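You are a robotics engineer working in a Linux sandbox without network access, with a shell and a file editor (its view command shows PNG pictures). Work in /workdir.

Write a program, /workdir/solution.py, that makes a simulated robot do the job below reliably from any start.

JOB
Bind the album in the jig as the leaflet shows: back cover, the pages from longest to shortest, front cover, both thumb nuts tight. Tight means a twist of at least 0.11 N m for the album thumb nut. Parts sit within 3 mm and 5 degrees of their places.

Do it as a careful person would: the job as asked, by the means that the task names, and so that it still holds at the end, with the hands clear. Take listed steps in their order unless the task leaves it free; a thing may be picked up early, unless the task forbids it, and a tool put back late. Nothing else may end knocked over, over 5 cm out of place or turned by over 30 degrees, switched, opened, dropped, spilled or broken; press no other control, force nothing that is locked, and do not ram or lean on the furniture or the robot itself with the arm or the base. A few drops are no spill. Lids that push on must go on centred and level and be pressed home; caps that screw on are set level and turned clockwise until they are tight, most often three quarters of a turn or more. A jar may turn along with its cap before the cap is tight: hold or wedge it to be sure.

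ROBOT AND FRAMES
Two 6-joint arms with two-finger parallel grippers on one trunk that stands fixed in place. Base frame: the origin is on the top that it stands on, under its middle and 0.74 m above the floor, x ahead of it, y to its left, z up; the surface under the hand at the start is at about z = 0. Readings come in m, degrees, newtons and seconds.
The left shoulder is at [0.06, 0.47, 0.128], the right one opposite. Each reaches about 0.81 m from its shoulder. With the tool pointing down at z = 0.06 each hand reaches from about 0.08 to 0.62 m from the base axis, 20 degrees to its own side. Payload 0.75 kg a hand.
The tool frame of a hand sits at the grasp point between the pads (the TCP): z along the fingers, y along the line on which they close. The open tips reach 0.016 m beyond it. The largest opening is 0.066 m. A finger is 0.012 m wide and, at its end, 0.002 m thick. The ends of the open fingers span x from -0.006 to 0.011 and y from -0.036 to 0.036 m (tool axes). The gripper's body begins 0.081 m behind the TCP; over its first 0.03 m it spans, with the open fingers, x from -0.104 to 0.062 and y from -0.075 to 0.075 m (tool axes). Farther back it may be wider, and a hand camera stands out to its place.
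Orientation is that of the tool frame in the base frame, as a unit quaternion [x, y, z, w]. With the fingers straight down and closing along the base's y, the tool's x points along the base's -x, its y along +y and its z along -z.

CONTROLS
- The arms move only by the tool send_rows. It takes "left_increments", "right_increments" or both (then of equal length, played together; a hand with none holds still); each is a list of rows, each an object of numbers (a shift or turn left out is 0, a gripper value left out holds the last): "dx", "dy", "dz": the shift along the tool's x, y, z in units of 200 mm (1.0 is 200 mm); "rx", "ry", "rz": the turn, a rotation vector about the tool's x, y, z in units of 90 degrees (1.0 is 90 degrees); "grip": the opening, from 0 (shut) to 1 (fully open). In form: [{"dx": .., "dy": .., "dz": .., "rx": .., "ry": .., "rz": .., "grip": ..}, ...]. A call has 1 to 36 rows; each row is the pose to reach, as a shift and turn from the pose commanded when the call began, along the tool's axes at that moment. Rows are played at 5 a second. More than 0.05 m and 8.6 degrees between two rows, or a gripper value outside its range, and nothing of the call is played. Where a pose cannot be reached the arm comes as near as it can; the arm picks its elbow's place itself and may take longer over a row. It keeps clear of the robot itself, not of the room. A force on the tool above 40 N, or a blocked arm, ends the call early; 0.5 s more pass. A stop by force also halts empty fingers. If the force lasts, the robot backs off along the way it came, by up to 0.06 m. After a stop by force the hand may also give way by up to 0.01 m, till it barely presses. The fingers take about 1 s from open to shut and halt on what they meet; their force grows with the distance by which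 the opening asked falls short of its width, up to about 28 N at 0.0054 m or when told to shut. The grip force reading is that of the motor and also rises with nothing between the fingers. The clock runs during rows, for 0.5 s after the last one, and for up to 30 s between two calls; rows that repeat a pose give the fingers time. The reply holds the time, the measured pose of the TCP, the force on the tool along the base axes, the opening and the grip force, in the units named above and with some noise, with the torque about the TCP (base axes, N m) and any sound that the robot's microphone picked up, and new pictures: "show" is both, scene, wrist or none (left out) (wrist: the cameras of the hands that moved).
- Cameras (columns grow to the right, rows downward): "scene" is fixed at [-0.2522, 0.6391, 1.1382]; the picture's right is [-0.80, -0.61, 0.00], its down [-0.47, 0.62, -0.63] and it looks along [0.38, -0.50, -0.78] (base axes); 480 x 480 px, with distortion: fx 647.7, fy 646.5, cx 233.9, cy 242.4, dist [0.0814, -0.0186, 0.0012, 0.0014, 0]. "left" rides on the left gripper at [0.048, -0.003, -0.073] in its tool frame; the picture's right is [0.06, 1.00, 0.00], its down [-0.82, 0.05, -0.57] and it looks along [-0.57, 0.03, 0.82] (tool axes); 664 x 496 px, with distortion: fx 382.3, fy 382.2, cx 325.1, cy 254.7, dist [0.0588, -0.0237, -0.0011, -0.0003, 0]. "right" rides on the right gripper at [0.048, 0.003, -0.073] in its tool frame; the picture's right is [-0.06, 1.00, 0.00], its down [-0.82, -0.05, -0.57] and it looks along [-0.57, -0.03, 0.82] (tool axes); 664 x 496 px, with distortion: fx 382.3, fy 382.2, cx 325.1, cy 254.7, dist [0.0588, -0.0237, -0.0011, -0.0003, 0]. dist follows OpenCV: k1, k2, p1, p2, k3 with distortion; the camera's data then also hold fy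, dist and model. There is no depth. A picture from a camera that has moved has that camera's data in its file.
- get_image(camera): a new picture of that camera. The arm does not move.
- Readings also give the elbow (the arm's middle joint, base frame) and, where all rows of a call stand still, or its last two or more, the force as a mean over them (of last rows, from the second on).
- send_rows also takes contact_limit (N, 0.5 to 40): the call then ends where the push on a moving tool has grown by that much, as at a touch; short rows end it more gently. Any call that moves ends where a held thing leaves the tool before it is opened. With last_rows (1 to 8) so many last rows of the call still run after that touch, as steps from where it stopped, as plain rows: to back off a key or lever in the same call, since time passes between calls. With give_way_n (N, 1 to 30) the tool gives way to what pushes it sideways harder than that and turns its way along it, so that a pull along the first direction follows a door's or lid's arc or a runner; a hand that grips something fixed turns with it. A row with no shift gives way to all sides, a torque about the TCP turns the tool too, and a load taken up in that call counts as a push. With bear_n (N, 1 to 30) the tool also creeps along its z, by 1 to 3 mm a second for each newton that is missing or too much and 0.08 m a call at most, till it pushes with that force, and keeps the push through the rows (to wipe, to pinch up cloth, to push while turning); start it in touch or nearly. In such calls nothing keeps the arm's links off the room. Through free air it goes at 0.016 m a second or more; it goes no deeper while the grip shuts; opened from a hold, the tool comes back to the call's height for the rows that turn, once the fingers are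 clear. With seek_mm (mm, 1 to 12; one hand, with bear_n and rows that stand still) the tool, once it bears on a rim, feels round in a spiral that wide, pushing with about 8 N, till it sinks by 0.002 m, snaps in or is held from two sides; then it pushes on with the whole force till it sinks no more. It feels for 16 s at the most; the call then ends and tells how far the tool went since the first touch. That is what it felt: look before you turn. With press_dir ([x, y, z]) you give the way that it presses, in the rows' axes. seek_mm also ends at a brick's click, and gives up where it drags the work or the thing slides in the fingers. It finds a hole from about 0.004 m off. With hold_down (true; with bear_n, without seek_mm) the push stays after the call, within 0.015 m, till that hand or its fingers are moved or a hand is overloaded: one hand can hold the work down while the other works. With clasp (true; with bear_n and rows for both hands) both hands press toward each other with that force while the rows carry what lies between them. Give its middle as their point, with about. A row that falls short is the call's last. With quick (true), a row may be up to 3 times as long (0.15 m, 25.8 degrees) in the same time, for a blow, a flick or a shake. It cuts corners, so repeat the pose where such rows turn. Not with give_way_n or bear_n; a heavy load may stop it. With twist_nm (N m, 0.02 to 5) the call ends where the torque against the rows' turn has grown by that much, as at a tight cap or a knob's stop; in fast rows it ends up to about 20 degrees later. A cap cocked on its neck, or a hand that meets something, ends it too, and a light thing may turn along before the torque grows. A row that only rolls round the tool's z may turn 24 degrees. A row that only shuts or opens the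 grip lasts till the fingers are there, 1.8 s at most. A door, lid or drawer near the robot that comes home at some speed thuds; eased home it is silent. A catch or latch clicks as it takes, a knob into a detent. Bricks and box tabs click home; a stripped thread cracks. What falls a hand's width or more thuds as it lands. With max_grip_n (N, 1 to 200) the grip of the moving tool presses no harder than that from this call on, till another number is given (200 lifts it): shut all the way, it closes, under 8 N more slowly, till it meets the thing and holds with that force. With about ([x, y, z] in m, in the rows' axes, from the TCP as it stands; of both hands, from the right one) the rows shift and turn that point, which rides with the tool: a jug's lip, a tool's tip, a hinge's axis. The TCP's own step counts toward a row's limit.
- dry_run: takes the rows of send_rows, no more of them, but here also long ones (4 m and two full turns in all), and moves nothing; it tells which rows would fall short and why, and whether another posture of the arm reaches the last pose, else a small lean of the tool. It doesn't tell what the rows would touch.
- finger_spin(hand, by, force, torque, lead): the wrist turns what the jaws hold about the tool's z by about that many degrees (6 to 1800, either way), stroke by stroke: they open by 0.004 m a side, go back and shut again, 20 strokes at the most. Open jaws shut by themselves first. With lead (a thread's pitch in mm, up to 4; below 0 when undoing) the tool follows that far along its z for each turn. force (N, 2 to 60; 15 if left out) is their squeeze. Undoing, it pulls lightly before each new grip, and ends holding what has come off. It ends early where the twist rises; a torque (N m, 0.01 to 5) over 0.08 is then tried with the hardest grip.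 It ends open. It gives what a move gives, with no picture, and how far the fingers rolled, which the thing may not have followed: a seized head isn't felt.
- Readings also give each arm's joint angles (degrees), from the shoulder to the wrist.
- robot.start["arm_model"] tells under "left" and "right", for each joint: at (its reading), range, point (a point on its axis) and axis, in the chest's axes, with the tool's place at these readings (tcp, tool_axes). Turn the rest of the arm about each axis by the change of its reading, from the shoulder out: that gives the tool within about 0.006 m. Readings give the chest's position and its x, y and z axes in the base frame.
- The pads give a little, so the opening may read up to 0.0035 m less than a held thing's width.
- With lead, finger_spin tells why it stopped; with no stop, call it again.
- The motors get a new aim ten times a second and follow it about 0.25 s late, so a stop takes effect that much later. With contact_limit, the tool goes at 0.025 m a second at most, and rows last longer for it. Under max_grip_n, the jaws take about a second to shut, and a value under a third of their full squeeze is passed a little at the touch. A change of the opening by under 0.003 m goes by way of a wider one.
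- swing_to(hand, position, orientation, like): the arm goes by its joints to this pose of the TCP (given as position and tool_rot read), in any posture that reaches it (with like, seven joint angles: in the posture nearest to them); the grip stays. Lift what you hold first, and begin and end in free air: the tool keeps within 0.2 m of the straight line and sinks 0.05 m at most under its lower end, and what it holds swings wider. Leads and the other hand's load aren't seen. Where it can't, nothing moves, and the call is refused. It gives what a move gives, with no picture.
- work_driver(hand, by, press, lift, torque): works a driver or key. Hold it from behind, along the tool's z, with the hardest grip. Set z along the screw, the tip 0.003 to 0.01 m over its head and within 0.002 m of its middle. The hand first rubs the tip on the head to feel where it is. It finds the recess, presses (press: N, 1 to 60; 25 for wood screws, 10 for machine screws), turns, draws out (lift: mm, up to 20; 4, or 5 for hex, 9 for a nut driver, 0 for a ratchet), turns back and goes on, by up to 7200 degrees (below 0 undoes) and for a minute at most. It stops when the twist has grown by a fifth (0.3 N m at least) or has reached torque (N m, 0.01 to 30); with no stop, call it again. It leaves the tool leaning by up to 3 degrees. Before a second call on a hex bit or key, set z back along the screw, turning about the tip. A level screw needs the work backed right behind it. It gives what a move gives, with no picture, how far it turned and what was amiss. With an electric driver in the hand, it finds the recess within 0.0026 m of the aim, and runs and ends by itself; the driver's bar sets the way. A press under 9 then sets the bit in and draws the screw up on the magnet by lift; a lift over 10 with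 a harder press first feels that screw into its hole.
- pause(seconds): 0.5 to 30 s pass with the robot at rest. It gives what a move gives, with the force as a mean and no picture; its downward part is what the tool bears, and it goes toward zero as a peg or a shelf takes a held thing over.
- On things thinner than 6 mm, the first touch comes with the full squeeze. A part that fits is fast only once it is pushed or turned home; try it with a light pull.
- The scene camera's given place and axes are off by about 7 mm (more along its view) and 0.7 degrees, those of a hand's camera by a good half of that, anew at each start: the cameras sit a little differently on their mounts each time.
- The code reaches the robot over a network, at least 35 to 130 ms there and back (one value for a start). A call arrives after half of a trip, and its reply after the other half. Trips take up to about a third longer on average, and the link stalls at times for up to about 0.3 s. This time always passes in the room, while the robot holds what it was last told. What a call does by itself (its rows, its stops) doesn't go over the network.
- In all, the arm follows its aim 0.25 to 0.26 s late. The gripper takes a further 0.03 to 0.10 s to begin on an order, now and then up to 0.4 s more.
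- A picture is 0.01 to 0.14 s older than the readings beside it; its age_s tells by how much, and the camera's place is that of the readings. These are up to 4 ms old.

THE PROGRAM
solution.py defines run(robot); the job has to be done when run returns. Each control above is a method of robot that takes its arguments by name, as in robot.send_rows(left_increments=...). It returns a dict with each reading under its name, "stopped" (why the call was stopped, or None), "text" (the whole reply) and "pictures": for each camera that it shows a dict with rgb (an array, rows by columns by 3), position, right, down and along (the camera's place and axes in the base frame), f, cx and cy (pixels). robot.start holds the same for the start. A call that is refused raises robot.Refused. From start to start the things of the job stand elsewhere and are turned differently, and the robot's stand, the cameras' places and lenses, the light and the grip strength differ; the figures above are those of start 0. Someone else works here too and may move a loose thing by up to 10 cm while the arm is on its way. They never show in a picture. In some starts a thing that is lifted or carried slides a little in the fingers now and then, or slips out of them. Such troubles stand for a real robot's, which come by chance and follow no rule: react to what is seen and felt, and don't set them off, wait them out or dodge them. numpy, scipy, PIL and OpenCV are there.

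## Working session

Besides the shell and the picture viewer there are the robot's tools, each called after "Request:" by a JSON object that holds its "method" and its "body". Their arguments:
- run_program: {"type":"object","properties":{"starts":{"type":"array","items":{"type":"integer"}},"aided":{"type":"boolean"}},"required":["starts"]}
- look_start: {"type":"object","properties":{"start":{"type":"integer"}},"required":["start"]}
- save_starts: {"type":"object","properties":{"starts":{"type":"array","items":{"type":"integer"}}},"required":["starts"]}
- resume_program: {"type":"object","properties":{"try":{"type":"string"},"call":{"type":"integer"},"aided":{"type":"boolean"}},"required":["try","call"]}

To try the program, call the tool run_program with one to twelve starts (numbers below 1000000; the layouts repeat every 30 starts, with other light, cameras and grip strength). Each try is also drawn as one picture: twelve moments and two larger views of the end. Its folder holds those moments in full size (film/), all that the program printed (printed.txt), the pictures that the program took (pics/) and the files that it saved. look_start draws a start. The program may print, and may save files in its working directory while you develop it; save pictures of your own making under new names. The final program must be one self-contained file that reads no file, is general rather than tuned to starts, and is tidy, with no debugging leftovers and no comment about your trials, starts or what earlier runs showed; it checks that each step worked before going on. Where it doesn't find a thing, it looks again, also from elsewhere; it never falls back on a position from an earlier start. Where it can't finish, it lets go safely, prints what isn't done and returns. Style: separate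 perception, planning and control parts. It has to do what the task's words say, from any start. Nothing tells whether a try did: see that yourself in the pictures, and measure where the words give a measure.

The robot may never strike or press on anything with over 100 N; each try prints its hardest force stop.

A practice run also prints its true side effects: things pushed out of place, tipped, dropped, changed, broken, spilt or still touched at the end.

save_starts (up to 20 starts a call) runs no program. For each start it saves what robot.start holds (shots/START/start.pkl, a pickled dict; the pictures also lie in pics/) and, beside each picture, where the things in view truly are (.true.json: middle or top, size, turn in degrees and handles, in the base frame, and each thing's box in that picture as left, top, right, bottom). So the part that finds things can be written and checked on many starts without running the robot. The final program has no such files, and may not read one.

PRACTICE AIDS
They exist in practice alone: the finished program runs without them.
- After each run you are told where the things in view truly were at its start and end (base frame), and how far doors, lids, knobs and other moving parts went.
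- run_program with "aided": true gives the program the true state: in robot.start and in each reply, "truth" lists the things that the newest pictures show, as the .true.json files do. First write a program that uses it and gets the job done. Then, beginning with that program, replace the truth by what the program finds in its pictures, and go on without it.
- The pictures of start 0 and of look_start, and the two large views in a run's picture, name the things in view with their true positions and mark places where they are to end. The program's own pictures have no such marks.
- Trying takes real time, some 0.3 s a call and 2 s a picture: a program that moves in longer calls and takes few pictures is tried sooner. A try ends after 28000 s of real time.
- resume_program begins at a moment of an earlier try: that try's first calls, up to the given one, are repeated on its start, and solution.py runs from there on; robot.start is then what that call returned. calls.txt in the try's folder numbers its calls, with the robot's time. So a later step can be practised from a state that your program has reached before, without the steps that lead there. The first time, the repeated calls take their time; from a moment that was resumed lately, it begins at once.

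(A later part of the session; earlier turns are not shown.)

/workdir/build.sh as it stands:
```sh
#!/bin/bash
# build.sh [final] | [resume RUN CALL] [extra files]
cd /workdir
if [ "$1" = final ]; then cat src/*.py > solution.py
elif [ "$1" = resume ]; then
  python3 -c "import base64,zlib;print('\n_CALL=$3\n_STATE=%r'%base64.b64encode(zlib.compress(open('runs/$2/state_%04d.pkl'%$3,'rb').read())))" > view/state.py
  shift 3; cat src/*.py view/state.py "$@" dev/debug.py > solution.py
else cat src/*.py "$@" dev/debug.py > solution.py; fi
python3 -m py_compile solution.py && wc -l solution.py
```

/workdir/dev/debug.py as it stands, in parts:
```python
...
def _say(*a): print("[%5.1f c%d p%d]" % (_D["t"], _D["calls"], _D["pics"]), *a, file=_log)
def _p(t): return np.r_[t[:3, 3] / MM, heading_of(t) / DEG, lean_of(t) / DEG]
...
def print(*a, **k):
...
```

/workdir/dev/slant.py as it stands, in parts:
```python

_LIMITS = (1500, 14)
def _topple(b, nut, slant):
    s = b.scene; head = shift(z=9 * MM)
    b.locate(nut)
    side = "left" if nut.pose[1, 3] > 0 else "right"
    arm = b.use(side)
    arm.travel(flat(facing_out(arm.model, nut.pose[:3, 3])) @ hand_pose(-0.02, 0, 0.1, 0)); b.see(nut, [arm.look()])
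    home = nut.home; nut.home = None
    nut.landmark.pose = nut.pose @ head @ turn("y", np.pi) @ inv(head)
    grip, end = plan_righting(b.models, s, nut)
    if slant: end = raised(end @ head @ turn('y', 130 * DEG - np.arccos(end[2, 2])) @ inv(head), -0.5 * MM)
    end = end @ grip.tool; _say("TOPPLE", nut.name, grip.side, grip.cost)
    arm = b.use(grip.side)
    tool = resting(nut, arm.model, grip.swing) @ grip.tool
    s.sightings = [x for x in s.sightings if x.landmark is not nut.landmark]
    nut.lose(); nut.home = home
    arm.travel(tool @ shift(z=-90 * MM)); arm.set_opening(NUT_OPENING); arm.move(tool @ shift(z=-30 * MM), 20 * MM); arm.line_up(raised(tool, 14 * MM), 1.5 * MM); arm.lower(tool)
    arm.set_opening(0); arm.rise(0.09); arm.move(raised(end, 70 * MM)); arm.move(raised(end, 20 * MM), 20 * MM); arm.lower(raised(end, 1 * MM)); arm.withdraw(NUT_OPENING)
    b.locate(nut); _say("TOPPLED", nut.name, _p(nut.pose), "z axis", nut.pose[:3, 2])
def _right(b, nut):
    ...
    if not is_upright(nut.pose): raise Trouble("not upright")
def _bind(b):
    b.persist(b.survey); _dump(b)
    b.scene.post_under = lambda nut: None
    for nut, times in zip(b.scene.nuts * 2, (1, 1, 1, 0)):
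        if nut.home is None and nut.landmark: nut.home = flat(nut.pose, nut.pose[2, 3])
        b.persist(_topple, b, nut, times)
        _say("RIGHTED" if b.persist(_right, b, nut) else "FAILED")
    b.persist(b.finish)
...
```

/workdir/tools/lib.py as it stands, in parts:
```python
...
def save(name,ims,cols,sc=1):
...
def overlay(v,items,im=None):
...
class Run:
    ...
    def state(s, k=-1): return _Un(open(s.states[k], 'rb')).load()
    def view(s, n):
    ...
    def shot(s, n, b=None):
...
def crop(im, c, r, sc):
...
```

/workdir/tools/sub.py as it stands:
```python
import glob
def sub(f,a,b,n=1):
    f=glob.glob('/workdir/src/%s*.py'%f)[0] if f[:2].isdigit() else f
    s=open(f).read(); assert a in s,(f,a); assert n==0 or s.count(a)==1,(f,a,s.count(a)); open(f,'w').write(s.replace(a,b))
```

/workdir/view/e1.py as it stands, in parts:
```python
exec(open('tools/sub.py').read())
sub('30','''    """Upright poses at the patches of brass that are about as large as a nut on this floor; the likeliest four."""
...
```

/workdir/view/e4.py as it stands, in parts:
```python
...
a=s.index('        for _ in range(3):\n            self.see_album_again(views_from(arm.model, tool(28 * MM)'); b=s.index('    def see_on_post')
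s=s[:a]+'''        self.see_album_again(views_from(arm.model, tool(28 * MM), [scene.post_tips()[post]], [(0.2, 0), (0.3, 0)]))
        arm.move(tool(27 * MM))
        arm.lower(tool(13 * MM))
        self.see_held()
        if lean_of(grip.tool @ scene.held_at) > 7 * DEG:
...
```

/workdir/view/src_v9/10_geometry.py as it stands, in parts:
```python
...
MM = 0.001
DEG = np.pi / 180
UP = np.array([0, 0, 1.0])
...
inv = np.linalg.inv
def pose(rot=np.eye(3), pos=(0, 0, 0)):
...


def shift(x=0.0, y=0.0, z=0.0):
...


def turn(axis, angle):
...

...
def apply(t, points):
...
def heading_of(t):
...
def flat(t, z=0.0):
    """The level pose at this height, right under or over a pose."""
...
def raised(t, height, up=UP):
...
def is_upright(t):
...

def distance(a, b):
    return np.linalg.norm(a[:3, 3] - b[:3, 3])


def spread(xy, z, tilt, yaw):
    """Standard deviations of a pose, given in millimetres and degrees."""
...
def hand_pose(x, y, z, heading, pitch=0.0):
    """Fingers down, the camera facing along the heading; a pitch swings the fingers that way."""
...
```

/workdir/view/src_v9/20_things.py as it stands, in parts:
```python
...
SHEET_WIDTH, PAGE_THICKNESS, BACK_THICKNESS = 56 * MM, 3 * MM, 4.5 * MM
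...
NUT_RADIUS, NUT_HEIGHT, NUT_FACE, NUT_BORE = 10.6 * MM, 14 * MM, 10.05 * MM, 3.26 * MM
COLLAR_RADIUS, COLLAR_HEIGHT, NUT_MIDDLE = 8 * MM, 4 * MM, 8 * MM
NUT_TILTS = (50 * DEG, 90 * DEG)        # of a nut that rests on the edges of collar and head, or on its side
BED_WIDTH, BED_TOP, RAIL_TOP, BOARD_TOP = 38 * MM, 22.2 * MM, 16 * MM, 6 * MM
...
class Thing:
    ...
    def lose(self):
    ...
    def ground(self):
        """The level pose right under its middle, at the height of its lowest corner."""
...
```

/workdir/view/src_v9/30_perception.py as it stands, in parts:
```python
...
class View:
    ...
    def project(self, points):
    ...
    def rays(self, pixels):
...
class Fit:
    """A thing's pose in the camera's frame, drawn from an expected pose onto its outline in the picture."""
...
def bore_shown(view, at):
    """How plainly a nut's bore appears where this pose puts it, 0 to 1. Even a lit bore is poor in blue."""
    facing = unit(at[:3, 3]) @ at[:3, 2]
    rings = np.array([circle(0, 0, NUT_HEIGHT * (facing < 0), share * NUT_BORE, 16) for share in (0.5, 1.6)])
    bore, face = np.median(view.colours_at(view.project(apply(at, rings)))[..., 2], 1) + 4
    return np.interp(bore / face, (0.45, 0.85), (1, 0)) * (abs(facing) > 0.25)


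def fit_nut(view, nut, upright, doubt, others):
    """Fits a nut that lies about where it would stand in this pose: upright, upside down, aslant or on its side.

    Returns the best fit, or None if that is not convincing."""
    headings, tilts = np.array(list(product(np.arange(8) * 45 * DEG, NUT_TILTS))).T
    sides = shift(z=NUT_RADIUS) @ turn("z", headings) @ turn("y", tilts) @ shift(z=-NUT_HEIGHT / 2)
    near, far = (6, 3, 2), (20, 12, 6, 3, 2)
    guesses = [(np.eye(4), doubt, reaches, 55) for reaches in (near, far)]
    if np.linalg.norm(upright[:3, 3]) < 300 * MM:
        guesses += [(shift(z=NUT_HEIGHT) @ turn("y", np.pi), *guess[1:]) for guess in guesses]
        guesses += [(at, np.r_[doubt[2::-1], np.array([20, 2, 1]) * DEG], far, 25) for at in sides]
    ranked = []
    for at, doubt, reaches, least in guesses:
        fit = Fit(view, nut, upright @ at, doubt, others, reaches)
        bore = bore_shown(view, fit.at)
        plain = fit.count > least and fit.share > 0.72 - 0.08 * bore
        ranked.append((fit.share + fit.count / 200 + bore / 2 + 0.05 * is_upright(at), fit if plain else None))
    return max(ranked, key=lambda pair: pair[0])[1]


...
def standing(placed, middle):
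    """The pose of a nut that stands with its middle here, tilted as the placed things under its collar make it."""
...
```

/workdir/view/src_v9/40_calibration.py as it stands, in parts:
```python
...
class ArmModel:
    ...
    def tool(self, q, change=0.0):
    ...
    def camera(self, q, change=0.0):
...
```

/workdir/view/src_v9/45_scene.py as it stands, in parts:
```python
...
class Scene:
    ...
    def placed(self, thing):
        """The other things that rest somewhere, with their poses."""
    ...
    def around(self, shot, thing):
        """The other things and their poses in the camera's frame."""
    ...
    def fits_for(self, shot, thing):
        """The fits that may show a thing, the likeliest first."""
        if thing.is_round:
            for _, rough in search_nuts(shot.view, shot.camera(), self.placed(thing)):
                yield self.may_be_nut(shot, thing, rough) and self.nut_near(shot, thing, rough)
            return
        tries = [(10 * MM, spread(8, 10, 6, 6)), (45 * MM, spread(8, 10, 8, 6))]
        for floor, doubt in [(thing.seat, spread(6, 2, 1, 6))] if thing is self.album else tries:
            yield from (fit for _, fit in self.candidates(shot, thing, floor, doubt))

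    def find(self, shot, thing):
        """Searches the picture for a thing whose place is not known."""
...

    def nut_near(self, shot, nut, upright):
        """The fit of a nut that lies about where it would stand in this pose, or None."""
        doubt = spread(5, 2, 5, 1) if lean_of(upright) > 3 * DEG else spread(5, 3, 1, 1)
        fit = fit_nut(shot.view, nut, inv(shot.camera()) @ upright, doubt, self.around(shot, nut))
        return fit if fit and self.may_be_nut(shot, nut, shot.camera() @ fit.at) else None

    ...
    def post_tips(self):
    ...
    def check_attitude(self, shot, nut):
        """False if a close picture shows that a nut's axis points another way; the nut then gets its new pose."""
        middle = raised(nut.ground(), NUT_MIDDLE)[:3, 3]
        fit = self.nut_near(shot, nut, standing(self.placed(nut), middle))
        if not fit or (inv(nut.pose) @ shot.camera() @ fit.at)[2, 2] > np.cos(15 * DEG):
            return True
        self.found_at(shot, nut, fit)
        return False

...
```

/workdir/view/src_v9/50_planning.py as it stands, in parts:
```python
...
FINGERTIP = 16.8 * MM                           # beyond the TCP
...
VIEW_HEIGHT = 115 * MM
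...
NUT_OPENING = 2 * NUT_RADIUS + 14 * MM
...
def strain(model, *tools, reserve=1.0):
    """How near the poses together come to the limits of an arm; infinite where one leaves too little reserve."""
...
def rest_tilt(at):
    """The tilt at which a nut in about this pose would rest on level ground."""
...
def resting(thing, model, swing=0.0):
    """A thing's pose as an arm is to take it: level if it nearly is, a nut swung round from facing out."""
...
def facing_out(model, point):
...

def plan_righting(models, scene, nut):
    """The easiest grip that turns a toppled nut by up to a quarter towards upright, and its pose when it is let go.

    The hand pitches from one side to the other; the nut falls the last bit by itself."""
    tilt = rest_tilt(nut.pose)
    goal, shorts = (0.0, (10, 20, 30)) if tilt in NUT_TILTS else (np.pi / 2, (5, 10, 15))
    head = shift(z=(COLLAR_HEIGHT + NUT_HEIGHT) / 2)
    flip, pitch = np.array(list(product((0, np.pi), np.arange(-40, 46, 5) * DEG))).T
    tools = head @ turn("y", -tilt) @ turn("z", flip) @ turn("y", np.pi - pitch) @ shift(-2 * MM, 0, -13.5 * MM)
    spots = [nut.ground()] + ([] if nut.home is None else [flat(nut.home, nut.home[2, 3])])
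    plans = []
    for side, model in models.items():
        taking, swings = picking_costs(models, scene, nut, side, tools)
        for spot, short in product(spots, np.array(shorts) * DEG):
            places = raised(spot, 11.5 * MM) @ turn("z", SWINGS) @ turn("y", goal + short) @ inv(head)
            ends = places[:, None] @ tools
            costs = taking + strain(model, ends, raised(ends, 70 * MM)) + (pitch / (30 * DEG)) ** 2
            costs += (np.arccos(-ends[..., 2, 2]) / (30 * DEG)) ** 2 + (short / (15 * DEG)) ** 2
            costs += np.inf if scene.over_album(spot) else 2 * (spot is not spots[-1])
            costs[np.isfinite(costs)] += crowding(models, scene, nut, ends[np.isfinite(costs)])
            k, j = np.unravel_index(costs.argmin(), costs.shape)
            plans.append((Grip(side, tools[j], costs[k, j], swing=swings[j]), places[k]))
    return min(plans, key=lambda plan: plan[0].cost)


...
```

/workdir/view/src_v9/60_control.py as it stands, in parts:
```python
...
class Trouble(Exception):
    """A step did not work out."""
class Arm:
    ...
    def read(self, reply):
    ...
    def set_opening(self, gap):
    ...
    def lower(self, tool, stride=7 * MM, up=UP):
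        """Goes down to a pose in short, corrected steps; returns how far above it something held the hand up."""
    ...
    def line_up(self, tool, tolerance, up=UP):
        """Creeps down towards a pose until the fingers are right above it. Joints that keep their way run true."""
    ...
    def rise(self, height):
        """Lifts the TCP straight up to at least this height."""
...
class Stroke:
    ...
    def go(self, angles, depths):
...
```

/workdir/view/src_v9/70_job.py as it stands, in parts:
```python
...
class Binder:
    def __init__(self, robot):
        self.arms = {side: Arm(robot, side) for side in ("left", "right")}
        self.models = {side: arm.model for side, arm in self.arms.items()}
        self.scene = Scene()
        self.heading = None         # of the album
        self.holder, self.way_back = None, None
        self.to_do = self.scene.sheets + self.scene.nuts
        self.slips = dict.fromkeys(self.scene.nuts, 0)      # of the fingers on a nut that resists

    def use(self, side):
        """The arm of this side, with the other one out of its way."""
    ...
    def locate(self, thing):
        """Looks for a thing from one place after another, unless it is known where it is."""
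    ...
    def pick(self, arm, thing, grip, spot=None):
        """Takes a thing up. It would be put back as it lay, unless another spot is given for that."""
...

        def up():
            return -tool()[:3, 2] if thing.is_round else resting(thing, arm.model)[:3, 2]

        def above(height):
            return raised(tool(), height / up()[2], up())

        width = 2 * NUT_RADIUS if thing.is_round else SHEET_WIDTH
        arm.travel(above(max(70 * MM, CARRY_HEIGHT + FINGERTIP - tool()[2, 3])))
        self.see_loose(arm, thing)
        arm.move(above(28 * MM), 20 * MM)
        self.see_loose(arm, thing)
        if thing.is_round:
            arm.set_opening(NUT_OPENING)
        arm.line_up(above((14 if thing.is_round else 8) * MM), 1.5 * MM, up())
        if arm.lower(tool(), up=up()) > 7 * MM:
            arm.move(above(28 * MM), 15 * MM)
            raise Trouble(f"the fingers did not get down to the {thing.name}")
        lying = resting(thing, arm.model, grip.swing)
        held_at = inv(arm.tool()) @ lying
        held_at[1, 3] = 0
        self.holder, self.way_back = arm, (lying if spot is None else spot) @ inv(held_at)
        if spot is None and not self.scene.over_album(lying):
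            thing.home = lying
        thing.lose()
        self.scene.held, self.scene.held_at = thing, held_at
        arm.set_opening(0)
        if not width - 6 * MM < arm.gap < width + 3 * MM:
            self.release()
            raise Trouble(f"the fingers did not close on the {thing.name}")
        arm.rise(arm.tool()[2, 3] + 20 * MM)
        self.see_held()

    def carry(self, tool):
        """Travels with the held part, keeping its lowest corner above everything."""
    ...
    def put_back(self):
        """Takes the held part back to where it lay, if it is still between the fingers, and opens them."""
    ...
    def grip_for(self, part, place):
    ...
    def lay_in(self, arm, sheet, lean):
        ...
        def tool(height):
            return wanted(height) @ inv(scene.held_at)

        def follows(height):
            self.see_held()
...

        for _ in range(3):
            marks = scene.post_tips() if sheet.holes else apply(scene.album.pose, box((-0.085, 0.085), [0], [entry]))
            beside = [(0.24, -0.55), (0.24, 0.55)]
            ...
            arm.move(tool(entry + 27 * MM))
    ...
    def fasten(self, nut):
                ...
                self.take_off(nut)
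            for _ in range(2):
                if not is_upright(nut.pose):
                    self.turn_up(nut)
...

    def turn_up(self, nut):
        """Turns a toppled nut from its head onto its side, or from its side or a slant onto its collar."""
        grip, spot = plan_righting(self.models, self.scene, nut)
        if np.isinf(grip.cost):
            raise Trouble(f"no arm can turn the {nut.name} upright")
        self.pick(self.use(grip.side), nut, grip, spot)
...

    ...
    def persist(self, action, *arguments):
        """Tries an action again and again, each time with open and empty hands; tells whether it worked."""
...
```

View /workdir/view/b.png

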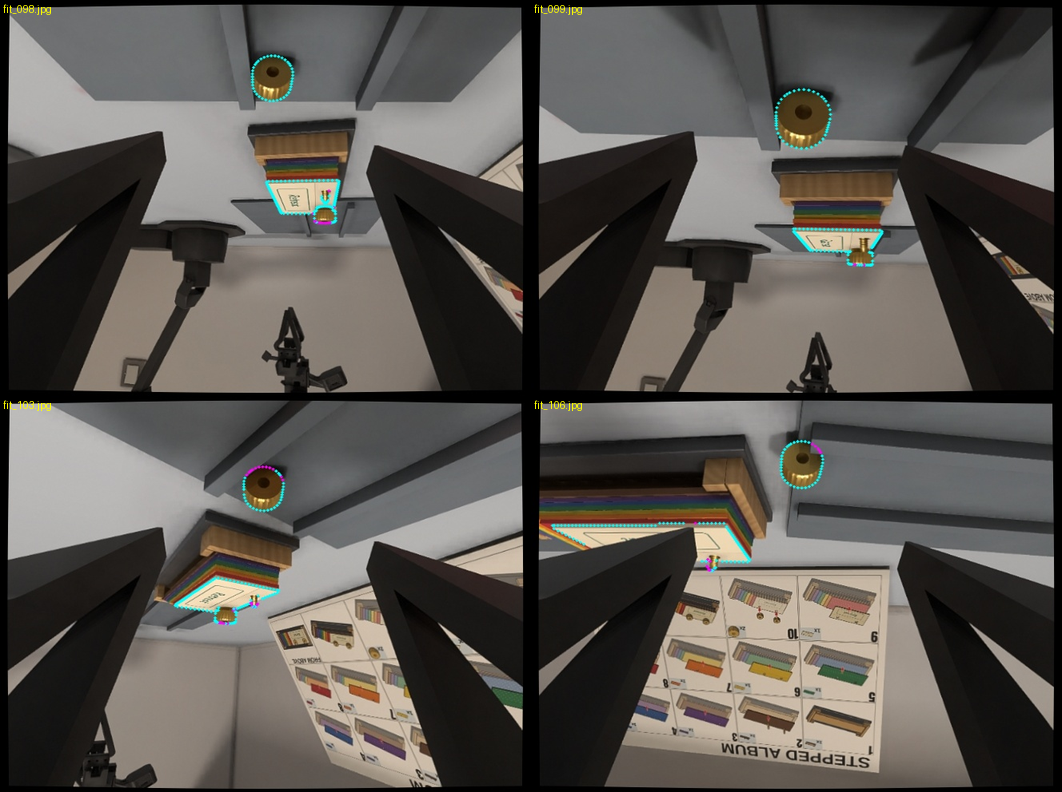

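```bash
cd /workdir && python3 - <<'E'
exec(open('tools/sub.py').read())
sub('50','''def plan_righting(models, scene, nut):
    """The easiest grip that turns a toppled nut by up to a quarter towards upright, and its pose when it is let go.

    The hand pitches from one side to the other; the nut falls the last bit by itself."""
    tilt = rest_tilt(nut.pose)
    goal, shorts = (0.0, (10, 20, 30)) if tilt in NUT_TILTS else (np.pi / 2, (5, 10, 15))
    head = shift(z=(COLLAR_HEIGHT + NUT_HEIGHT) / 2)
    flip, pitch = np.array(list(product((0, np.pi), np.arange(-40, 46, 5) * DEG))).T
    tools = head @ turn("y", -tilt) @ turn("z", flip) @ turn("y", np.pi - pitch) @ shift(-2 * MM, 0, -13.5 * MM)
''','''def plan_righting(models, scene, nut, hemmed_in):
    """The easiest grip that turns a toppled nut by up to a quarter towards upright, and its pose when it is let go.

    The hand pitches from one side to the other; the nut falls the last bit by itself.
    A nut that is hemmed in is only moved into the open, taken from above by what stands out over a rail."""
    tilt, head = rest_tilt(nut.pose), shift(z=(COLLAR_HEIGHT + NUT_HEIGHT) / 2)
    if hemmed_in:
        goal, shorts = tilt, (0,)
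        pitches, depth = [0.0], (nut.pose @ head - nut.ground())[2, 3] - (RAIL_TOP - BOARD_TOP)
    else:
        goal, shorts = (0.0, (10, 20, 30)) if tilt in NUT_TILTS else (np.pi / 2, (5, 10, 15))
        pitches, depth = np.arange(-40, 46, 5) * DEG, 3.3 * MM
    flip, pitch = np.array(list(product((0, np.pi), pitches))).T
    tools = head @ turn("y", -tilt) @ turn("z", flip) @ turn("y", np.pi - pitch) @ shift(-2 * MM, 0, depth - FINGERTIP)
''')
sub('70','''        grip, spot = plan_righting(self.models, self.scene, nut)
        if np.isinf(grip.cost):
''','''        grip, spot = plan_righting(self.models, self.scene, nut, self.blocked)
        if np.isinf(grip.cost):
            grip, spot = plan_righting(self.models, self.scene, nut, not self.blocked)
        if np.isinf(grip.cost):
''')
sub('70','''        self.to_do = self''','''        self.blocked = False        # whether the fingers did not get down to the last part
        self.to_do = self''')
sub('70','''        def up():
            return -tool()[:3, 2] if thing.is_round else resting(thing, arm.model)[:3, 2]

        def above(height):
            return raised(tool(), height / up()[2], up())

        width = 2 * NUT_RADIUS if thing.is_round else SHEET_WIDTH
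''','''        def up():
            return -tool()[:3, 2] if thing.is_round else resting(thing, arm.model)[:3, 2]

        def above(height):
            return raised(tool(), height / up()[2], up())

        narrowest, widest = (2 * COLLAR_RADIUS, 2 * NUT_RADIUS) if thing.is_round else (SHEET_WIDTH, SHEET_WIDTH)
''')
sub('70','''        arm.line_up(above((14 if thing.is_round else 8) * MM), 1.5 * MM, up())
        if arm.lower(tool(), up=up()) > 7 * MM:
''','''        way, allowed = (UP, 3 * MM) if thing.is_round and not is_upright(thing.pose) else (up(), 7 * MM)
        arm.line_up(raised(tool(), (14 if thing.is_round else 8) * MM / way[2], way), 1.5 * MM, way)
        self.blocked = arm.lower(tool(), up=way) > allowed
        if self.blocked:
''')
sub('70','''        if not width - 6 * MM < arm.gap < width + 3 * MM:''','''        if not narrowest - 3.5 * MM < arm.gap < widest + 3 * MM:''')
sub('70','''            for _ in range(2):
                if not is_upright''','''            for _ in range(3):
                if not is_upright''')
for f in ('topple','slant'):
    s=open('dev/%s.py'%f).read().replace("plan_righting(b.models, s, nut)","plan_righting(b.models, s, nut, False)").replace("for _ in range(2):","for _ in range(3):"); open('dev/%s.py'%f,'w').write(s)
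E
awk 'length>120' src/*.py
grep -h "opening . 0 ->" runs/04[1457]*/log.txt | awk '{print int($(NF-1)*1000)}' | sort -n | uniq -c | tr '\n' ' '
cat > /tmp/a.py <<'E'
exec(open('/workdir/tools/lib.py').read())
r=Run('047_start135'); b=r.state(-1); s=r.shot(98,b); cam=s.camera()
H=b.scene.sheets[0].home
for px in [(224,5),(243,5),(239,110),(254,110),(357,110),(372,110)]:
    ray=cam[:3,:3]@s.view.rays(np.array(px)/0.8); p=cam[:3,3]+ray*(0.016-cam[2,3])/ray[2]
    print(px,apply(inv(H),p)/MM)
print(apply(inv(H),(.3195,.090,.017))/MM, apply(inv(H),b.scene.nuts[1].home[:3,3])/MM)
print([ (np.degrees(heading_of(x.home)).round(), (x.home[:3,3]/MM).round()) for x in b.scene.sheets])
E
python3 /tmp/a.py; grep "STEP first" runs/047_start13[469]/log.txt
```

```text
      2 0     728 20     132 21     238 54     150 55 (224, 5) [-39.53  44.7   -0.02]
(243, 5) [-31.81  44.59  -0.02]
(239, 110) [-42.69 -33.27  -0.02]
(254, 110) [-32.87 -33.13  -0.02]
(357, 110) [ 32.7  -32.22  -0.02]
(372, 110) [ 41.98 -32.1   -0.02]
[-20.88  -7.64   0.98] [-130.7    44.48   -9.92]
[(np.float64(-8.0), array([341.,  95.,  16.])), (np.float64(0.0), array([ 355., -395.,   16.])), (np.float64(1.0), array([ 353., -243.,   16.])), (np.float64(-8.0), array([374., 320.,  16.])), (np.float64(0.0), array([ 355., -471.,   16.])), (np.float64(1.0), array([ 354., -319.,   16.])), (np.float64(-8.0), array([353., 169.,  16.])), (np.float64(-8.0), array([363., 245.,  16.]))]
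runs/047_start134/log.txt:[541.3 c389 p74] STEP first thumb nut
runs/047_start134/log.txt:[593.6 c431 p81] STEP first thumb nut
runs/047_start136/log.txt:[557.0 c387 p74] STEP first thumb nut
runs/047_start136/log.txt:[610.2 c429 p81] STEP first thumb nut
runs/047_start139/log.txt:[532.3 c384 p74] STEP first thumb nut
runs/047_start139/log.txt:[585.1 c427 p81] STEP first thumb nut
```

```bash
cd /workdir && python3 - <<'E'
s=open('dev/slant.py').read()
s=s[:s.index('def _bind')]
s+='''
def _patch(b): b.blocked = False
def _to_rail(b, nut, x):
    s = b.scene; b.locate(nut)
    H = s.sheets[6 if nut.pose[1, 3] > 0 else 5].home
    H = flat(H, BOARD_TOP) @ shift(x * MM); head = shift(z=9 * MM)
    tilt = rest_tilt(nut.pose)
    if tilt == 0:
        grip = b.grip_for(nut, H); arm = b.use(grip.side); spot = facing_out(arm.model, H[:3, 3] + (0, 0, 6 * MM))
    else:
        grip, _ = plan_righting(b.models, s, nut, True); arm = b.use(grip.side)
        spots = [raised(H, (11 if tilt < 3 else 6) * MM) @ turn("z", a * DEG) @ turn("y", tilt) @ inv(head) for a in (90, -90)]
        spot = min(spots, key=lambda p: strain(arm.model, p @ grip.tool))
    b.pick(arm, nut, grip, spot); b.put_back(); b.locate(nut)
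    _say("AT RAIL", (inv(H) @ nut.pose @ head)[:3, 3] / MM, "z axis", (inv(H) @ nut.pose)[:3, 2])
def _bind(b):
    for nut, slants, x in zip(b.scene.nuts * 2, ((0,), (0,), (1,), (0, 0)), (-21, -53, -53, -21)):
        b.persist(b.locate, nut)
        if nut.home is None: nut.home = flat(nut.pose, nut.pose[2, 3])
        for k in slants: b.persist(_topple, b, nut, k)
        b.persist(_to_rail, b, nut, x)
        _say("RIGHTED" if b.persist(_right, b, nut) else "FAILED")
        if distance(nut.pose, nut.home) > 30 * MM: b.persist(_home, b, nut)
    b.persist(b.finish)
def _home(b, nut):
    _right(b, nut); grip = b.grip_for(nut, nut.home); arm = b.use(grip.side)
    b.pick(arm, nut, grip, facing_out(arm.model, nut.home[:3, 3])); b.put_back(); b.locate(nut); _say("HOME", _p(nut.pose))
Binder.bind = _bind
'''
s=s.replace("_LIMITS = (1500, 14)","_LIMITS = (2200, 25)")
open('dev/rail.py','w').write(s)
E
./build.sh resume 047_start134 389 dev/rail.py
```

```text
2079 solution.py
```

Request:
{"method": "resume_program", "body": {"try": "047_start134", "call": 389}}

```text
start 134: the program ran to its end; ended at 1388 s after 536 calls; force stops 0; side effects: none; picture: runs/048_start134/film.png
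truly, at the start (base frame, m): binding jig middle [0.285, -0.03, 0.013], turned -90.0 degrees; album back cover middle [0.307, 0.16, 0.034], turned -10.0 degrees; album page middle [0.316, -0.36, 0.018], turned 8.0 degrees; album page middle [0.296, -0.21, 0.018], turned 8.0 degrees; album page middle [0.346, 0.384, 0.018], turned -10.0 degrees; album page middle [0.327, -0.436, 0.018], turned 8.0 degrees; album page middle [0.306, -0.285, 0.018], turned 8.0 degrees; album page middle [0.32, 0.235, 0.018], turned -10.0 degrees; album front cover middle [0.333, 0.31, 0.018], turned -10.0 degrees; album thumb nut middle [0.194, 0.218, 0.013], turned -100.0 degrees; album thumb nut middle [0.165, -0.248, 0.013], turned 39.0 degrees; album leaflet middle [0.582, -0.026, 0.133], turned -88.0 degrees; first album board middle [0.302, 0.276, 0.008], turned -100.0 degrees; second album board middle [0.287, -0.326, 0.008], turned -82.0 degrees
truly, at the end (base frame, m): binding jig middle [0.285, -0.03, 0.013], turned -90.0 degrees; album back cover middle [0.286, -0.03, 0.04], turned -90.0 degrees; album page middle [0.286, -0.027, 0.028], turned -90.0 degrees; album page middle [0.285, -0.022, 0.031], turned -90.0 degrees; album page middle [0.286, -0.017, 0.034], turned -89.0 degrees; album page middle [0.285, -0.013, 0.037], turned -90.0 degrees; album page middle [0.286, -0.008, 0.04], turned -90.0 degrees; album page middle [0.286, -0.003, 0.043], turned -90.0 degrees; album front cover middle [0.286, 0.003, 0.046], turned -90.0 degrees; album thumb nut middle [0.197, 0.216, 0.013], turned -46.0 degrees; album thumb nut middle [0.167, -0.249, 0.013], turned -179.0 degrees; second album board middle [0.284, -0.328, 0.008], turned -82.0 degrees; first album board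 middle [0.303, 0.276, 0.008], turned -100.0 degrees
the first thumb nut has moved
the fingers did not get down to the first thumb nut
the second thumb nut lies another way than it seemed
the second thumb nut lies another way than it seemed
the second thumb nut lies another way than it seemed
the second thumb nut lies another way than it seemed
the second thumb nut lies another way than it seemed
the second thumb nut lies another way than it seemed
the second thumb nut lies another way than it seemed
the second thumb nut lies another way than it seemed
the second thumb nut lies another way than it seemed
the second thumb nut lies another way than it seemed
the fingers did not get down to the second thumb nut
```

```bash
cd /workdir && grep "TOPPLED\|TURNED\|RIGHTED\|FAILED\|PRINT\|Trace\|AT RAIL\|HOME\|PICK" runs/048_start134/log.txt | cut -c1-175
```

```text
[594.7 c416 p2] TOPPLED first thumb nut [ 172.24 -241.03    4.06   21.92   85.85] z axis [-0.99  0.14 -0.07]
[594.7 c416 p2] PICK first thumb nut right [ 172.24 -241.03    4.06   21.92   85.85] grip [ 15.95   0.   -11.    -0.   -90.    -0.  ] cost 0.0 lean 0
[601.2 c419 p3] PRINT the first thumb nut has moved
[601.2 c419 p3] PICK first thumb nut right [ 168.05 -245.     16.04  100.19   88.92] grip [ 16.15   0.   -11.    -0.   -90.    -0.  ] cost 0.0 lean 0
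[640.9 c450 p7] AT RAIL [1.49 1.53 6.55] z axis [-0.09  0.98  0.17]
[640.9 c450 p7] PICK first thumb nut right [ 284.96 -298.02   10.98  125.02   79.94] grip [  11.63   -0.    -16.15   76.07   -0.   -163.14] cost 4.0 lean 0
[666.3 c465 p9] PRINT the fingers did not get down to the first thumb nut
[670.5 c468 p9] PICK first thumb nut right [ 283.27 -299.4    16.91 -178.48   84.15] grip [ 15.78   0.   -11.    -0.   -90.    -0.  ] cost 0.0 lean 0
[723.6 c501 p14] TURNED first thumb nut [ 171.33 -254.4    15.55 -122.24   89.5 ] z axis [-0.94  0.34  0.01]
[723.6 c501 p14] PICK first thumb nut right [ 171.33 -254.4    15.55 -122.24   89.5 ] grip [  11.63   -0.    -16.15   76.07   -0.   -163.14] cost 4.0 lean 0
[777.0 c532 p18] TURNED first thumb nut [ 163.69 -252.44    7.11   -0.5     0.  ] z axis [-0. -0.  1.]
[777.0 c532 p18] RIGHTED
[828.2 c559 p20] TOPPLED second thumb nut [187.6  212.4   10.64   9.93  86.08] z axis [0.99 0.07 0.07]
[828.2 c559 p20] PICK second thumb nut left [187.6  212.4   10.64   9.93  86.08] grip [ 15.88   0.   -11.    -0.   -90.    -0.  ] cost 0.0 lean 0
[833.0 c562 p21] PRINT the second thumb nut lies another way than it seemed
[833.0 c562 p21] PICK second thumb nut left [188.63 216.18   7.03  43.45  55.5 ] grip [ 10.31   0.   -20.26   0.   -50.     0.  ] cost 0.0 lean 0
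[838.5 c568 p23] PRINT the second thumb nut lies another way than it seemed
[838.5 c568 p23] PICK second thumb nut left [184.48 215.18  17.78 -11.85  89.59] grip [ 16.16   0.   -11.    -0.   -90.    -0.  ] cost 0.0 lean 0
[841.3 c571 p24] PRINT the second thumb nut lies another way than it seemed
[841.3 c571 p24] PICK second thumb nut left [186.21 215.01  13.22   0.07  52.71] grip [ 10.19   0.   -20.16   0.   -50.     0.  ] cost 0.0 lean 0
[846.9 c577 p26] PRINT the second thumb nut lies another way than it seemed
[846.9 c577 p26] PICK second thumb nut left [184.7  215.14  17.84  -7.47  89.56] grip [ 16.16   0.   -11.    -0.   -90.    -0.  ] cost 0.0 lean 0
[849.7 c580 p27] PRINT the second thumb nut lies another way than it seemed
[849.7 c580 p27] PICK second thumb nut left [187.61 215.43   9.46 -43.51  54.86] grip [ 10.28   0.   -20.23   0.   -50.     0.  ] cost 0.0 lean 0
[855.6 c586 p29] PRINT the second thumb nut lies another way than it seemed
[855.6 c586 p29] PICK second thumb nut left [184.7  215.1   17.61 173.13  89.97] grip [ 16.2   0.  -11.   -0.  -90.   -0. ] cost 0.0 lean 0
[858.4 c589 p30] PRINT the second thumb nut lies another way than it seemed
[858.4 c589 p30] PICK second thumb nut left [187.38 215.2   10.61  43.55  55.58] grip [ 10.31   0.   -20.26   0.   -50.     0.  ] cost 0.0 lean 0
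[864.1 c595 p32] PRINT the second thumb nut lies another way than it seemed
[864.1 c595 p32] PICK second thumb nut left [184.61 215.18  17.98 -10.18  89.63] grip [ 16.17   0.   -11.    -0.   -90.    -0.  ] cost 0.0 lean 0
[866.9 c598 p33] PRINT the second thumb nut lies another way than it seemed
[866.9 c598 p33] PICK second thumb nut left [187.01 215.02  11.2  -43.61  55.13] grip [ 10.29   0.   -20.24   0.   -50.     0.  ] cost 0.0 lean 0
[872.9 c604 p35] PRINT the second thumb nut lies another way than it seemed
[872.9 c604 p35] PICK second thumb nut left [184.36 215.04  17.91 -16.48  89.73] grip [  11.63   -0.    -16.15   76.07   -0.   -163.14] cost 4.0 lean 0
[928.8 c635 p39] TURNED second thumb nut [194.73 213.65   7.55  -0.71   0.  ] z axis [-0.  0.  1.]
[928.8 c635 p39] RIGHTED
[976.3 c661 p41] TOPPLED first thumb nut [ 170.78 -259.61    6.72    1.77    0.  ] z axis [-0. -0.  1.]
[976.3 c661 p41] PICK first thumb nut right [ 170.78 -259.61    6.72    1.77    0.  ] grip [ -0.   0. -21.   0.   0.   0.] cost 0.0 lean 0
[1016.7 c696 p45] AT RAIL [-5.2  -1.49 13.75] z axis [-0.75 -0.25  0.62]
[1016.7 c696 p45] PICK first thumb nut right [ 251.36 -294.36   14.2   177.05   51.95] grip [  5.02   0.   -21.69   0.   -30.     0.  ] cost 1.3 lean 0
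[1067.9 c728 p49] TURNED first thumb nut [ 163.5  -251.9     6.92   -0.31    0.  ] z axis [ 0. -0.  1.]
[1067.9 c728 p49] RIGHTED
[1121.1 c757 p51] TOPPLED second thumb nut [186.63 208.9   11.83 -71.06  89.31] z axis [1.   0.09 0.01]
[1170.1 c784 p53] TOPPLED second thumb nut [ 201.96  212.15   20.72 -179.77    0.  ] z axis [-0.  0. -1.]
[1170.1 c784 p53] PICK second thumb nut left [ 201.96  212.15   20.72 -179.77    0.  ] grip [   2.     0.    12.8   -0.  -180.    -0. ] cost 0.0 lean 0
[1213.9 c814 p57] AT RAIL [ 4.72 -0.32  3.32] z axis [-0.  0. -1.]
[1213.9 c814 p57] PICK second thumb nut left [302.71 234.26  18.32 179.57   0.  ] grip [   9.38    0.      0.91   -0.   -145.     -0.  ] cost 4.1 lean 0
[1233.5 c830 p59] PRINT the fingers did not get down to the second thumb nut
[1238.0 c833 p59] PICK second thumb nut left [301.97 234.96  20.08 179.89   0.  ] grip [   2.     0.    12.8   -0.  -180.    -0. ] cost 0.0 lean 0
[1279.9 c862 p63] TURNED second thumb nut [ 191.11  214.67   20.56 -179.86    0.  ] z axis [-0.  0. -1.]
[1279.9 c862 p63] PICK second thumb nut left [ 191.11  214.67   20.56 -179.86    0.  ] grip [   9.38    0.      0.91   -0.   -145.     -0.  ] cost 4.1 lean 0
[1329.8 c892 p67] TURNED second thumb nut [201.37 218.8   14.31 -89.18  86.09] z axis [-0.74 -0.67  0.07]
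[1329.8 c892 p67] PICK second thumb nut left [201.37 218.8   14.31 -89.18  86.09] grip [  11.63   -0.    -16.15   76.07   -0.   -163.14] cost 4.0 lean 0
[1384.3 c924 p71] TURNED second thumb nut [195.92 213.5    7.35  -0.86   0.  ] z axis [0. 0. 1.]
[1384.3 c924 p71] RIGHTED
```

```bash
cd /workdir && cat > /tmp/a.py <<'E'
exec(open('/workdir/tools/lib.py').read())
r=Run('048_start134'); b=Run('047_start134').state(8)
def d(t): return np.r_[(t@shift(z=8*MM))[:3,3]/MM, np.degrees(np.arccos(t[2,2])), np.degrees(np.arctan2(t[1,2],t[0,2]))].round(1)
sc=b.scene; nut=sc.nuts[1]; ims=[]
log=[]; old=Fit.__init__
def new(s,*a,**k): old(s,*a,**k); log.append(s)
Fit.__init__=new
for n in (21,22,23,24):
    s=r.shot(n,b); v=s.view; log.clear()
    sc.nut_near(s,nut,shift(.192,.216,.006))
    fs=sorted(log,key=lambda f:-(f.share+f.count/200+bore_shown(v,f.at)/2))
    print(n)
    for f in fs[:4]: print('  ',d(s.camera()@f.at),round(f.share,2),f.count,round(bore_shown(v,f.at),2))
    T=shift(.192,.216,.017)@turn('z',5*DEG)@turn('y',90*DEG)@shift(z=-8*MM)
    f=Fit(v,nut,inv(s.camera())@T,spread(3,3,4,1),()); print('  true',d(s.camera()@f.at),round(f.share,2),f.count,round(bore_shown(v,f.at),2))
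    c=v.project(apply(f.at,(0,0,8*MM)))
    ims+= [crop(v.rgb.astype(np.uint8),c,50,2.5),crop(overlay(v,[(nut,fs[0].at,[])]),c,50,2.5)]
save('/workdir/view/a.png',ims,4)
E
python3 /tmp/a.py
```

```text
21
   [193.  215.5  16.6  54.3  -2.7] 0.78 61 0.0
   [192.4 215.6  17.6  52.   -1.9] 0.76 60 0.0
   [192.7 215.7  17.3  88.7   0.1] 0.82 42 0.0
   [192.4 215.5  18.1  88.4  -0.3] 0.81 42 0.0
  true [192.4 215.5  18.5  86.4   0.5] 0.83 43 0.0
22
   [192.9 215.2  16.8  88.   -1.7] 0.88 45 0.0
   [193.5 215.5  15.2  54.6  -0.2] 0.77 61 0.0
   [192.2 215.3  17.9  51.8  -1.6] 0.74 58 0.0
   [193.8 215.2  16.3  90.4  16.7] 0.65 34 0.0
  true [192.7 215.2  17.8  86.8  -0.2] 0.86 43 0.0
23
   [192.  215.3  18.5  89.7   0.4] 0.76 44 0.74
   [193.6 215.   16.6  48.6  -0.4] 0.83 50 0.0
   [193.5 215.2  16.3  56.9 130.6] 0.72 46 0.0
   [196.2 216.    9.2  50.2 128.6] 0.68 44 0.0
  true [192.1 215.4  19.   86.1   1. ] 0.87 45 0.0
24
   [192.5 214.9  17.4  52.2  -1. ] 0.81 64 0.0
   [193.2 215.1  16.   55.1   0.3] 0.81 63 0.0
   [193.6 214.9  15.1  55.7  -1.3] 0.8 63 0.0
   [193.7 214.7  14.4  88.8  -2.5] 0.84 43 0.0
  true [192.9 215.   17.4  86.9   0.1] 0.8 40 0.0
```

View /workdir/view/a.png

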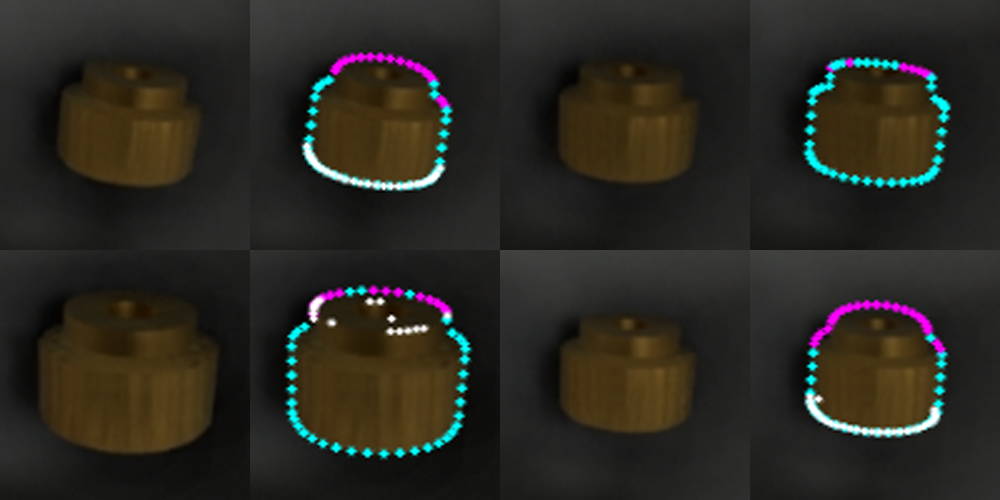

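```bash
cd /workdir && python3 - <<'E'
exec(open('tools/sub.py').read())
sub('30','''    """How plainly a nut's bore appears where this pose puts it, 0 to 1. Even a lit bore is poor in blue."""
''','''    """How plainly a nut's bore appears where this pose puts it, 0 to 1; in between where the face is seen edge on.

    Even a lit bore is poor in blue."""
''')
sub('30','''    return np.interp(bore / face, (0.45, 0.85), (1, 0)) * (abs(facing) > 0.25)
''','''    return np.interp(abs(facing), (0.2, 0.35), (0.35, np.interp(bore / face, (0.45, 0.85), (1, 0))))
''')
sub('30','def fit_nut(view, nut, upright, doubt, others):','def fit_nut(view, nut, upright, likely, doubt, others):')
sub('30','''    Returns the best fit, or None if that is not convincing."""
    headings''','''    Returns the best fit, or None if that is not convincing. The likely pose's axis is favoured a little."""
    headings''')
sub('30','''        ranked.append((fit.share + fit.count / 200 + bore / 2 + 0.05 * is_upright(at), fit if plain else None))''',
'''        score = fit.share + fit.count / 200 + bore / 2 + 0.08 * same_axis(likely, fit.at)
        ranked.append((score, fit if plain else None))''')
sub('10','''def distance(a, b):''','''def same_axis(a, b):
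    return a[:3, 2] @ b[:3, 2] > np.cos(15 * DEG)


def distance(a, b):''')
sub('45','self.nut_near(shot, thing, rough)','self.nut_near(shot, thing, rough, rough)')
sub('45','''    def nut_near(self, shot, nut, upright):''','''    def nut_near(self, shot, nut, upright, likely):''')
sub('45','''        fit = fit_nut(shot.view, nut, inv(shot.camera()) @ upright, doubt, self.around(shot, nut))''',
'''        fit = fit_nut(shot.view, nut, *inv(shot.camera()) @ [upright, likely], doubt, self.around(shot, nut))''')
sub('45','''standing(self.placed(nut), middle))
        if not fit or (inv(nut.pose) @ shot.camera() @ fit.at)[2, 2] > np.cos(15 * DEG):''','''standing(self.placed(nut), middle), nut.pose)
        if not fit or same_axis(nut.pose, shot.camera() @ fit.at):''')
E
cat > tools/attreg.py <<'E'
import re
exec(open('/workdir/tools/lib.py').read())
from multiprocessing import Pool
def d(t): return '%d/%d'%(np.degrees(np.arccos(t[2,2])), np.degrees(np.arctan2(t[1,2],t[0,2])))
def one(a):
    tag,st,ns=a
    r=Run(tag); out=[]
    for n in ns or range(11,r.D['pics']+1):
        b=Run(st[0]).state(st[1]); sc=b.scene
        for x in sc.nuts: x.lose()
        s=r.shot(n,b)
        if s.view.gap<0.03: out.append('|'); continue
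        nut=sc.nuts[0]
        out.append('%d:%s'%(n,d(nut.pose) if sc.find(s,nut) else '-'))
    return tag+' '+' '.join(out)
jobs=[('045_start124',('045_start124',-1),range(87,97)),('048_start134',('047_start134',8),range(1,72)),('047_start135',('047_start135',-2),range(97,110))]+[('046_start%d'%k,('046_start%d'%k,0),None) for k in (124,5,13,21)]
with Pool(2) as p:
    for l in p.map(one,jobs,1): print(l)
E
time python3 tools/attreg.py; python3 tools/nutreg.py 047
```

```text
045_start124 87:50/161 88:49/159 89:45/163 90:49/160 91:49/160 92:- 93:49/160 94:49/161 95:48/160 96:48/160
048_start134 1:0/-118 2:0/-147 3:87/178 4:85/-179 5:89/179 | 7:75/104 8:92/98 9:91/96 10:79/97 11:89/97 | 13:89/158 14:89/159 15:91/159 16:91/159 | 18:0/-101 19:0/-131 20:87/2 21:87/0 22:87/-1 23:89/0 24:87/0 25:86/-1 26:89/0 27:86/-1 28:87/0 29:89/1 30:55/0 31:87/0 32:89/0 33:87/-1 34:87/-2 35:89/0 36:90/0 37:91/1 | 39:0/115 40:0/95 41:0/-109 42:0/50 43:0/19 | 45:51/-153 46:50/-154 47:50/-154 | 49:0/-87 50:0/-108 51:89/4 52:85/1 53:179/114 54:0/-33 55:- | 57:179/160 58:179/172 59:179/149 60:179/-39 61:179/-40 | 63:179/129 64:179/55 65:179/78 | 67:86/-137 68:91/-136 69:90/-136 | 71:0/70
047_start135 97:89/77 98:91/78 99:91/78 100:91/78 101:91/78 102:0/-58 103:- 104:- 105:0/-57 106:91/169 107:90/170 | 109:0/136
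046_start124 11:0/108 12:49/4 13:49/4 14:49/4 | 16:0/-135 17:0/-24 18:49/-176 19:49/-176 20:49/-176 | 22:0/-134 23:0/37 24:0/-48 25:0/-60 26:0/97 27:83/175 28:91/-179 29:91/-179 | 31:0/-132
046_start5 11:0/-34 12:47/176 13:50/177 14:49/176 | 16:0/-101 17:0/3 18:97/-1 19:49/45 20:49/45 21:49/45 | 23:0/176 24:0/-66 25:0/-89 26:0/142 27:88/89 28:89/88 29:91/89 | 31:0/163
046_start13 11:0/-12 12:0/-72 13:0/1 14:49/0 15:49/0 16:49/0 | 18:0/132 19:0/-24 20:0/-55 21:0/6 22:0/137 23:91/43 24:91/44 | 26:0/134
046_start21 11:0/-4 12:0/-101 13:0/-66 14:0/158 15:0/8 16:48/140 17:50/138 18:50/138 | 20:0/-101 21:0/-71 22:0/40 23:0/-48 24:89/89 25:91/90 26:91/90 | 28:0/-80
[6, 6, 5, 7, 9, 4, 8, 5, 4, 6, 7, 6]
047_start134 pic 35 [ 159. -258.    2.    0.] off 10 dist 394
real	0m42.823s
user	1m17.124s
sys	0m0.312s
```

```bash
cd /workdir && cat > dev/drop4.py <<'E'

_LIMITS = (3200, 45)
_dropped = []
_again = Binder.see_album_again
def _drop(b, tools):
    part, arm = b.scene.held, b.holder
    if part.is_round and _dropped.count(part.name) < 4:
        _dropped.append(part.name)
        rng = np.random.default_rng(int(abs(b.scene.sheets[0].home[1, 3]) * 1e6) + len(_dropped))
        first = _D.setdefault(part.name, arm.tool()[:3, 3].copy())
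        xy = first + rng.uniform(0.05, 0.85) * (b.scene.post_tips()[0] - first)
        mid = flat(facing_out(arm.model, xy)) @ hand_pose(0, 0, 0.1, rng.uniform(-1.5, 1.5), rng.choice([-1, 1]) * rng.uniform(15, 25) * DEG)
        if np.isinf(strain(arm.model, mid)): mid = flat(facing_out(arm.model, xy)) @ hand_pose(0, 0, 0.1, 0, 20 * DEG)
        b.carry(mid); _say("DROP", part.name, _p(arm.tool() @ b.scene.held_at))
        arm.set_opening(NUT_OPENING); arm.rise(VIEW_HEIGHT); arm.set_opening(0)
        raise Trouble("dropped on purpose")
    _again(b, tools)
Binder.see_album_again = _drop
ATTEMPTS = 16
E
./build.sh dev/drop4.py; awk 'length>120' src/*.py
```

```text
2047 solution.py
```

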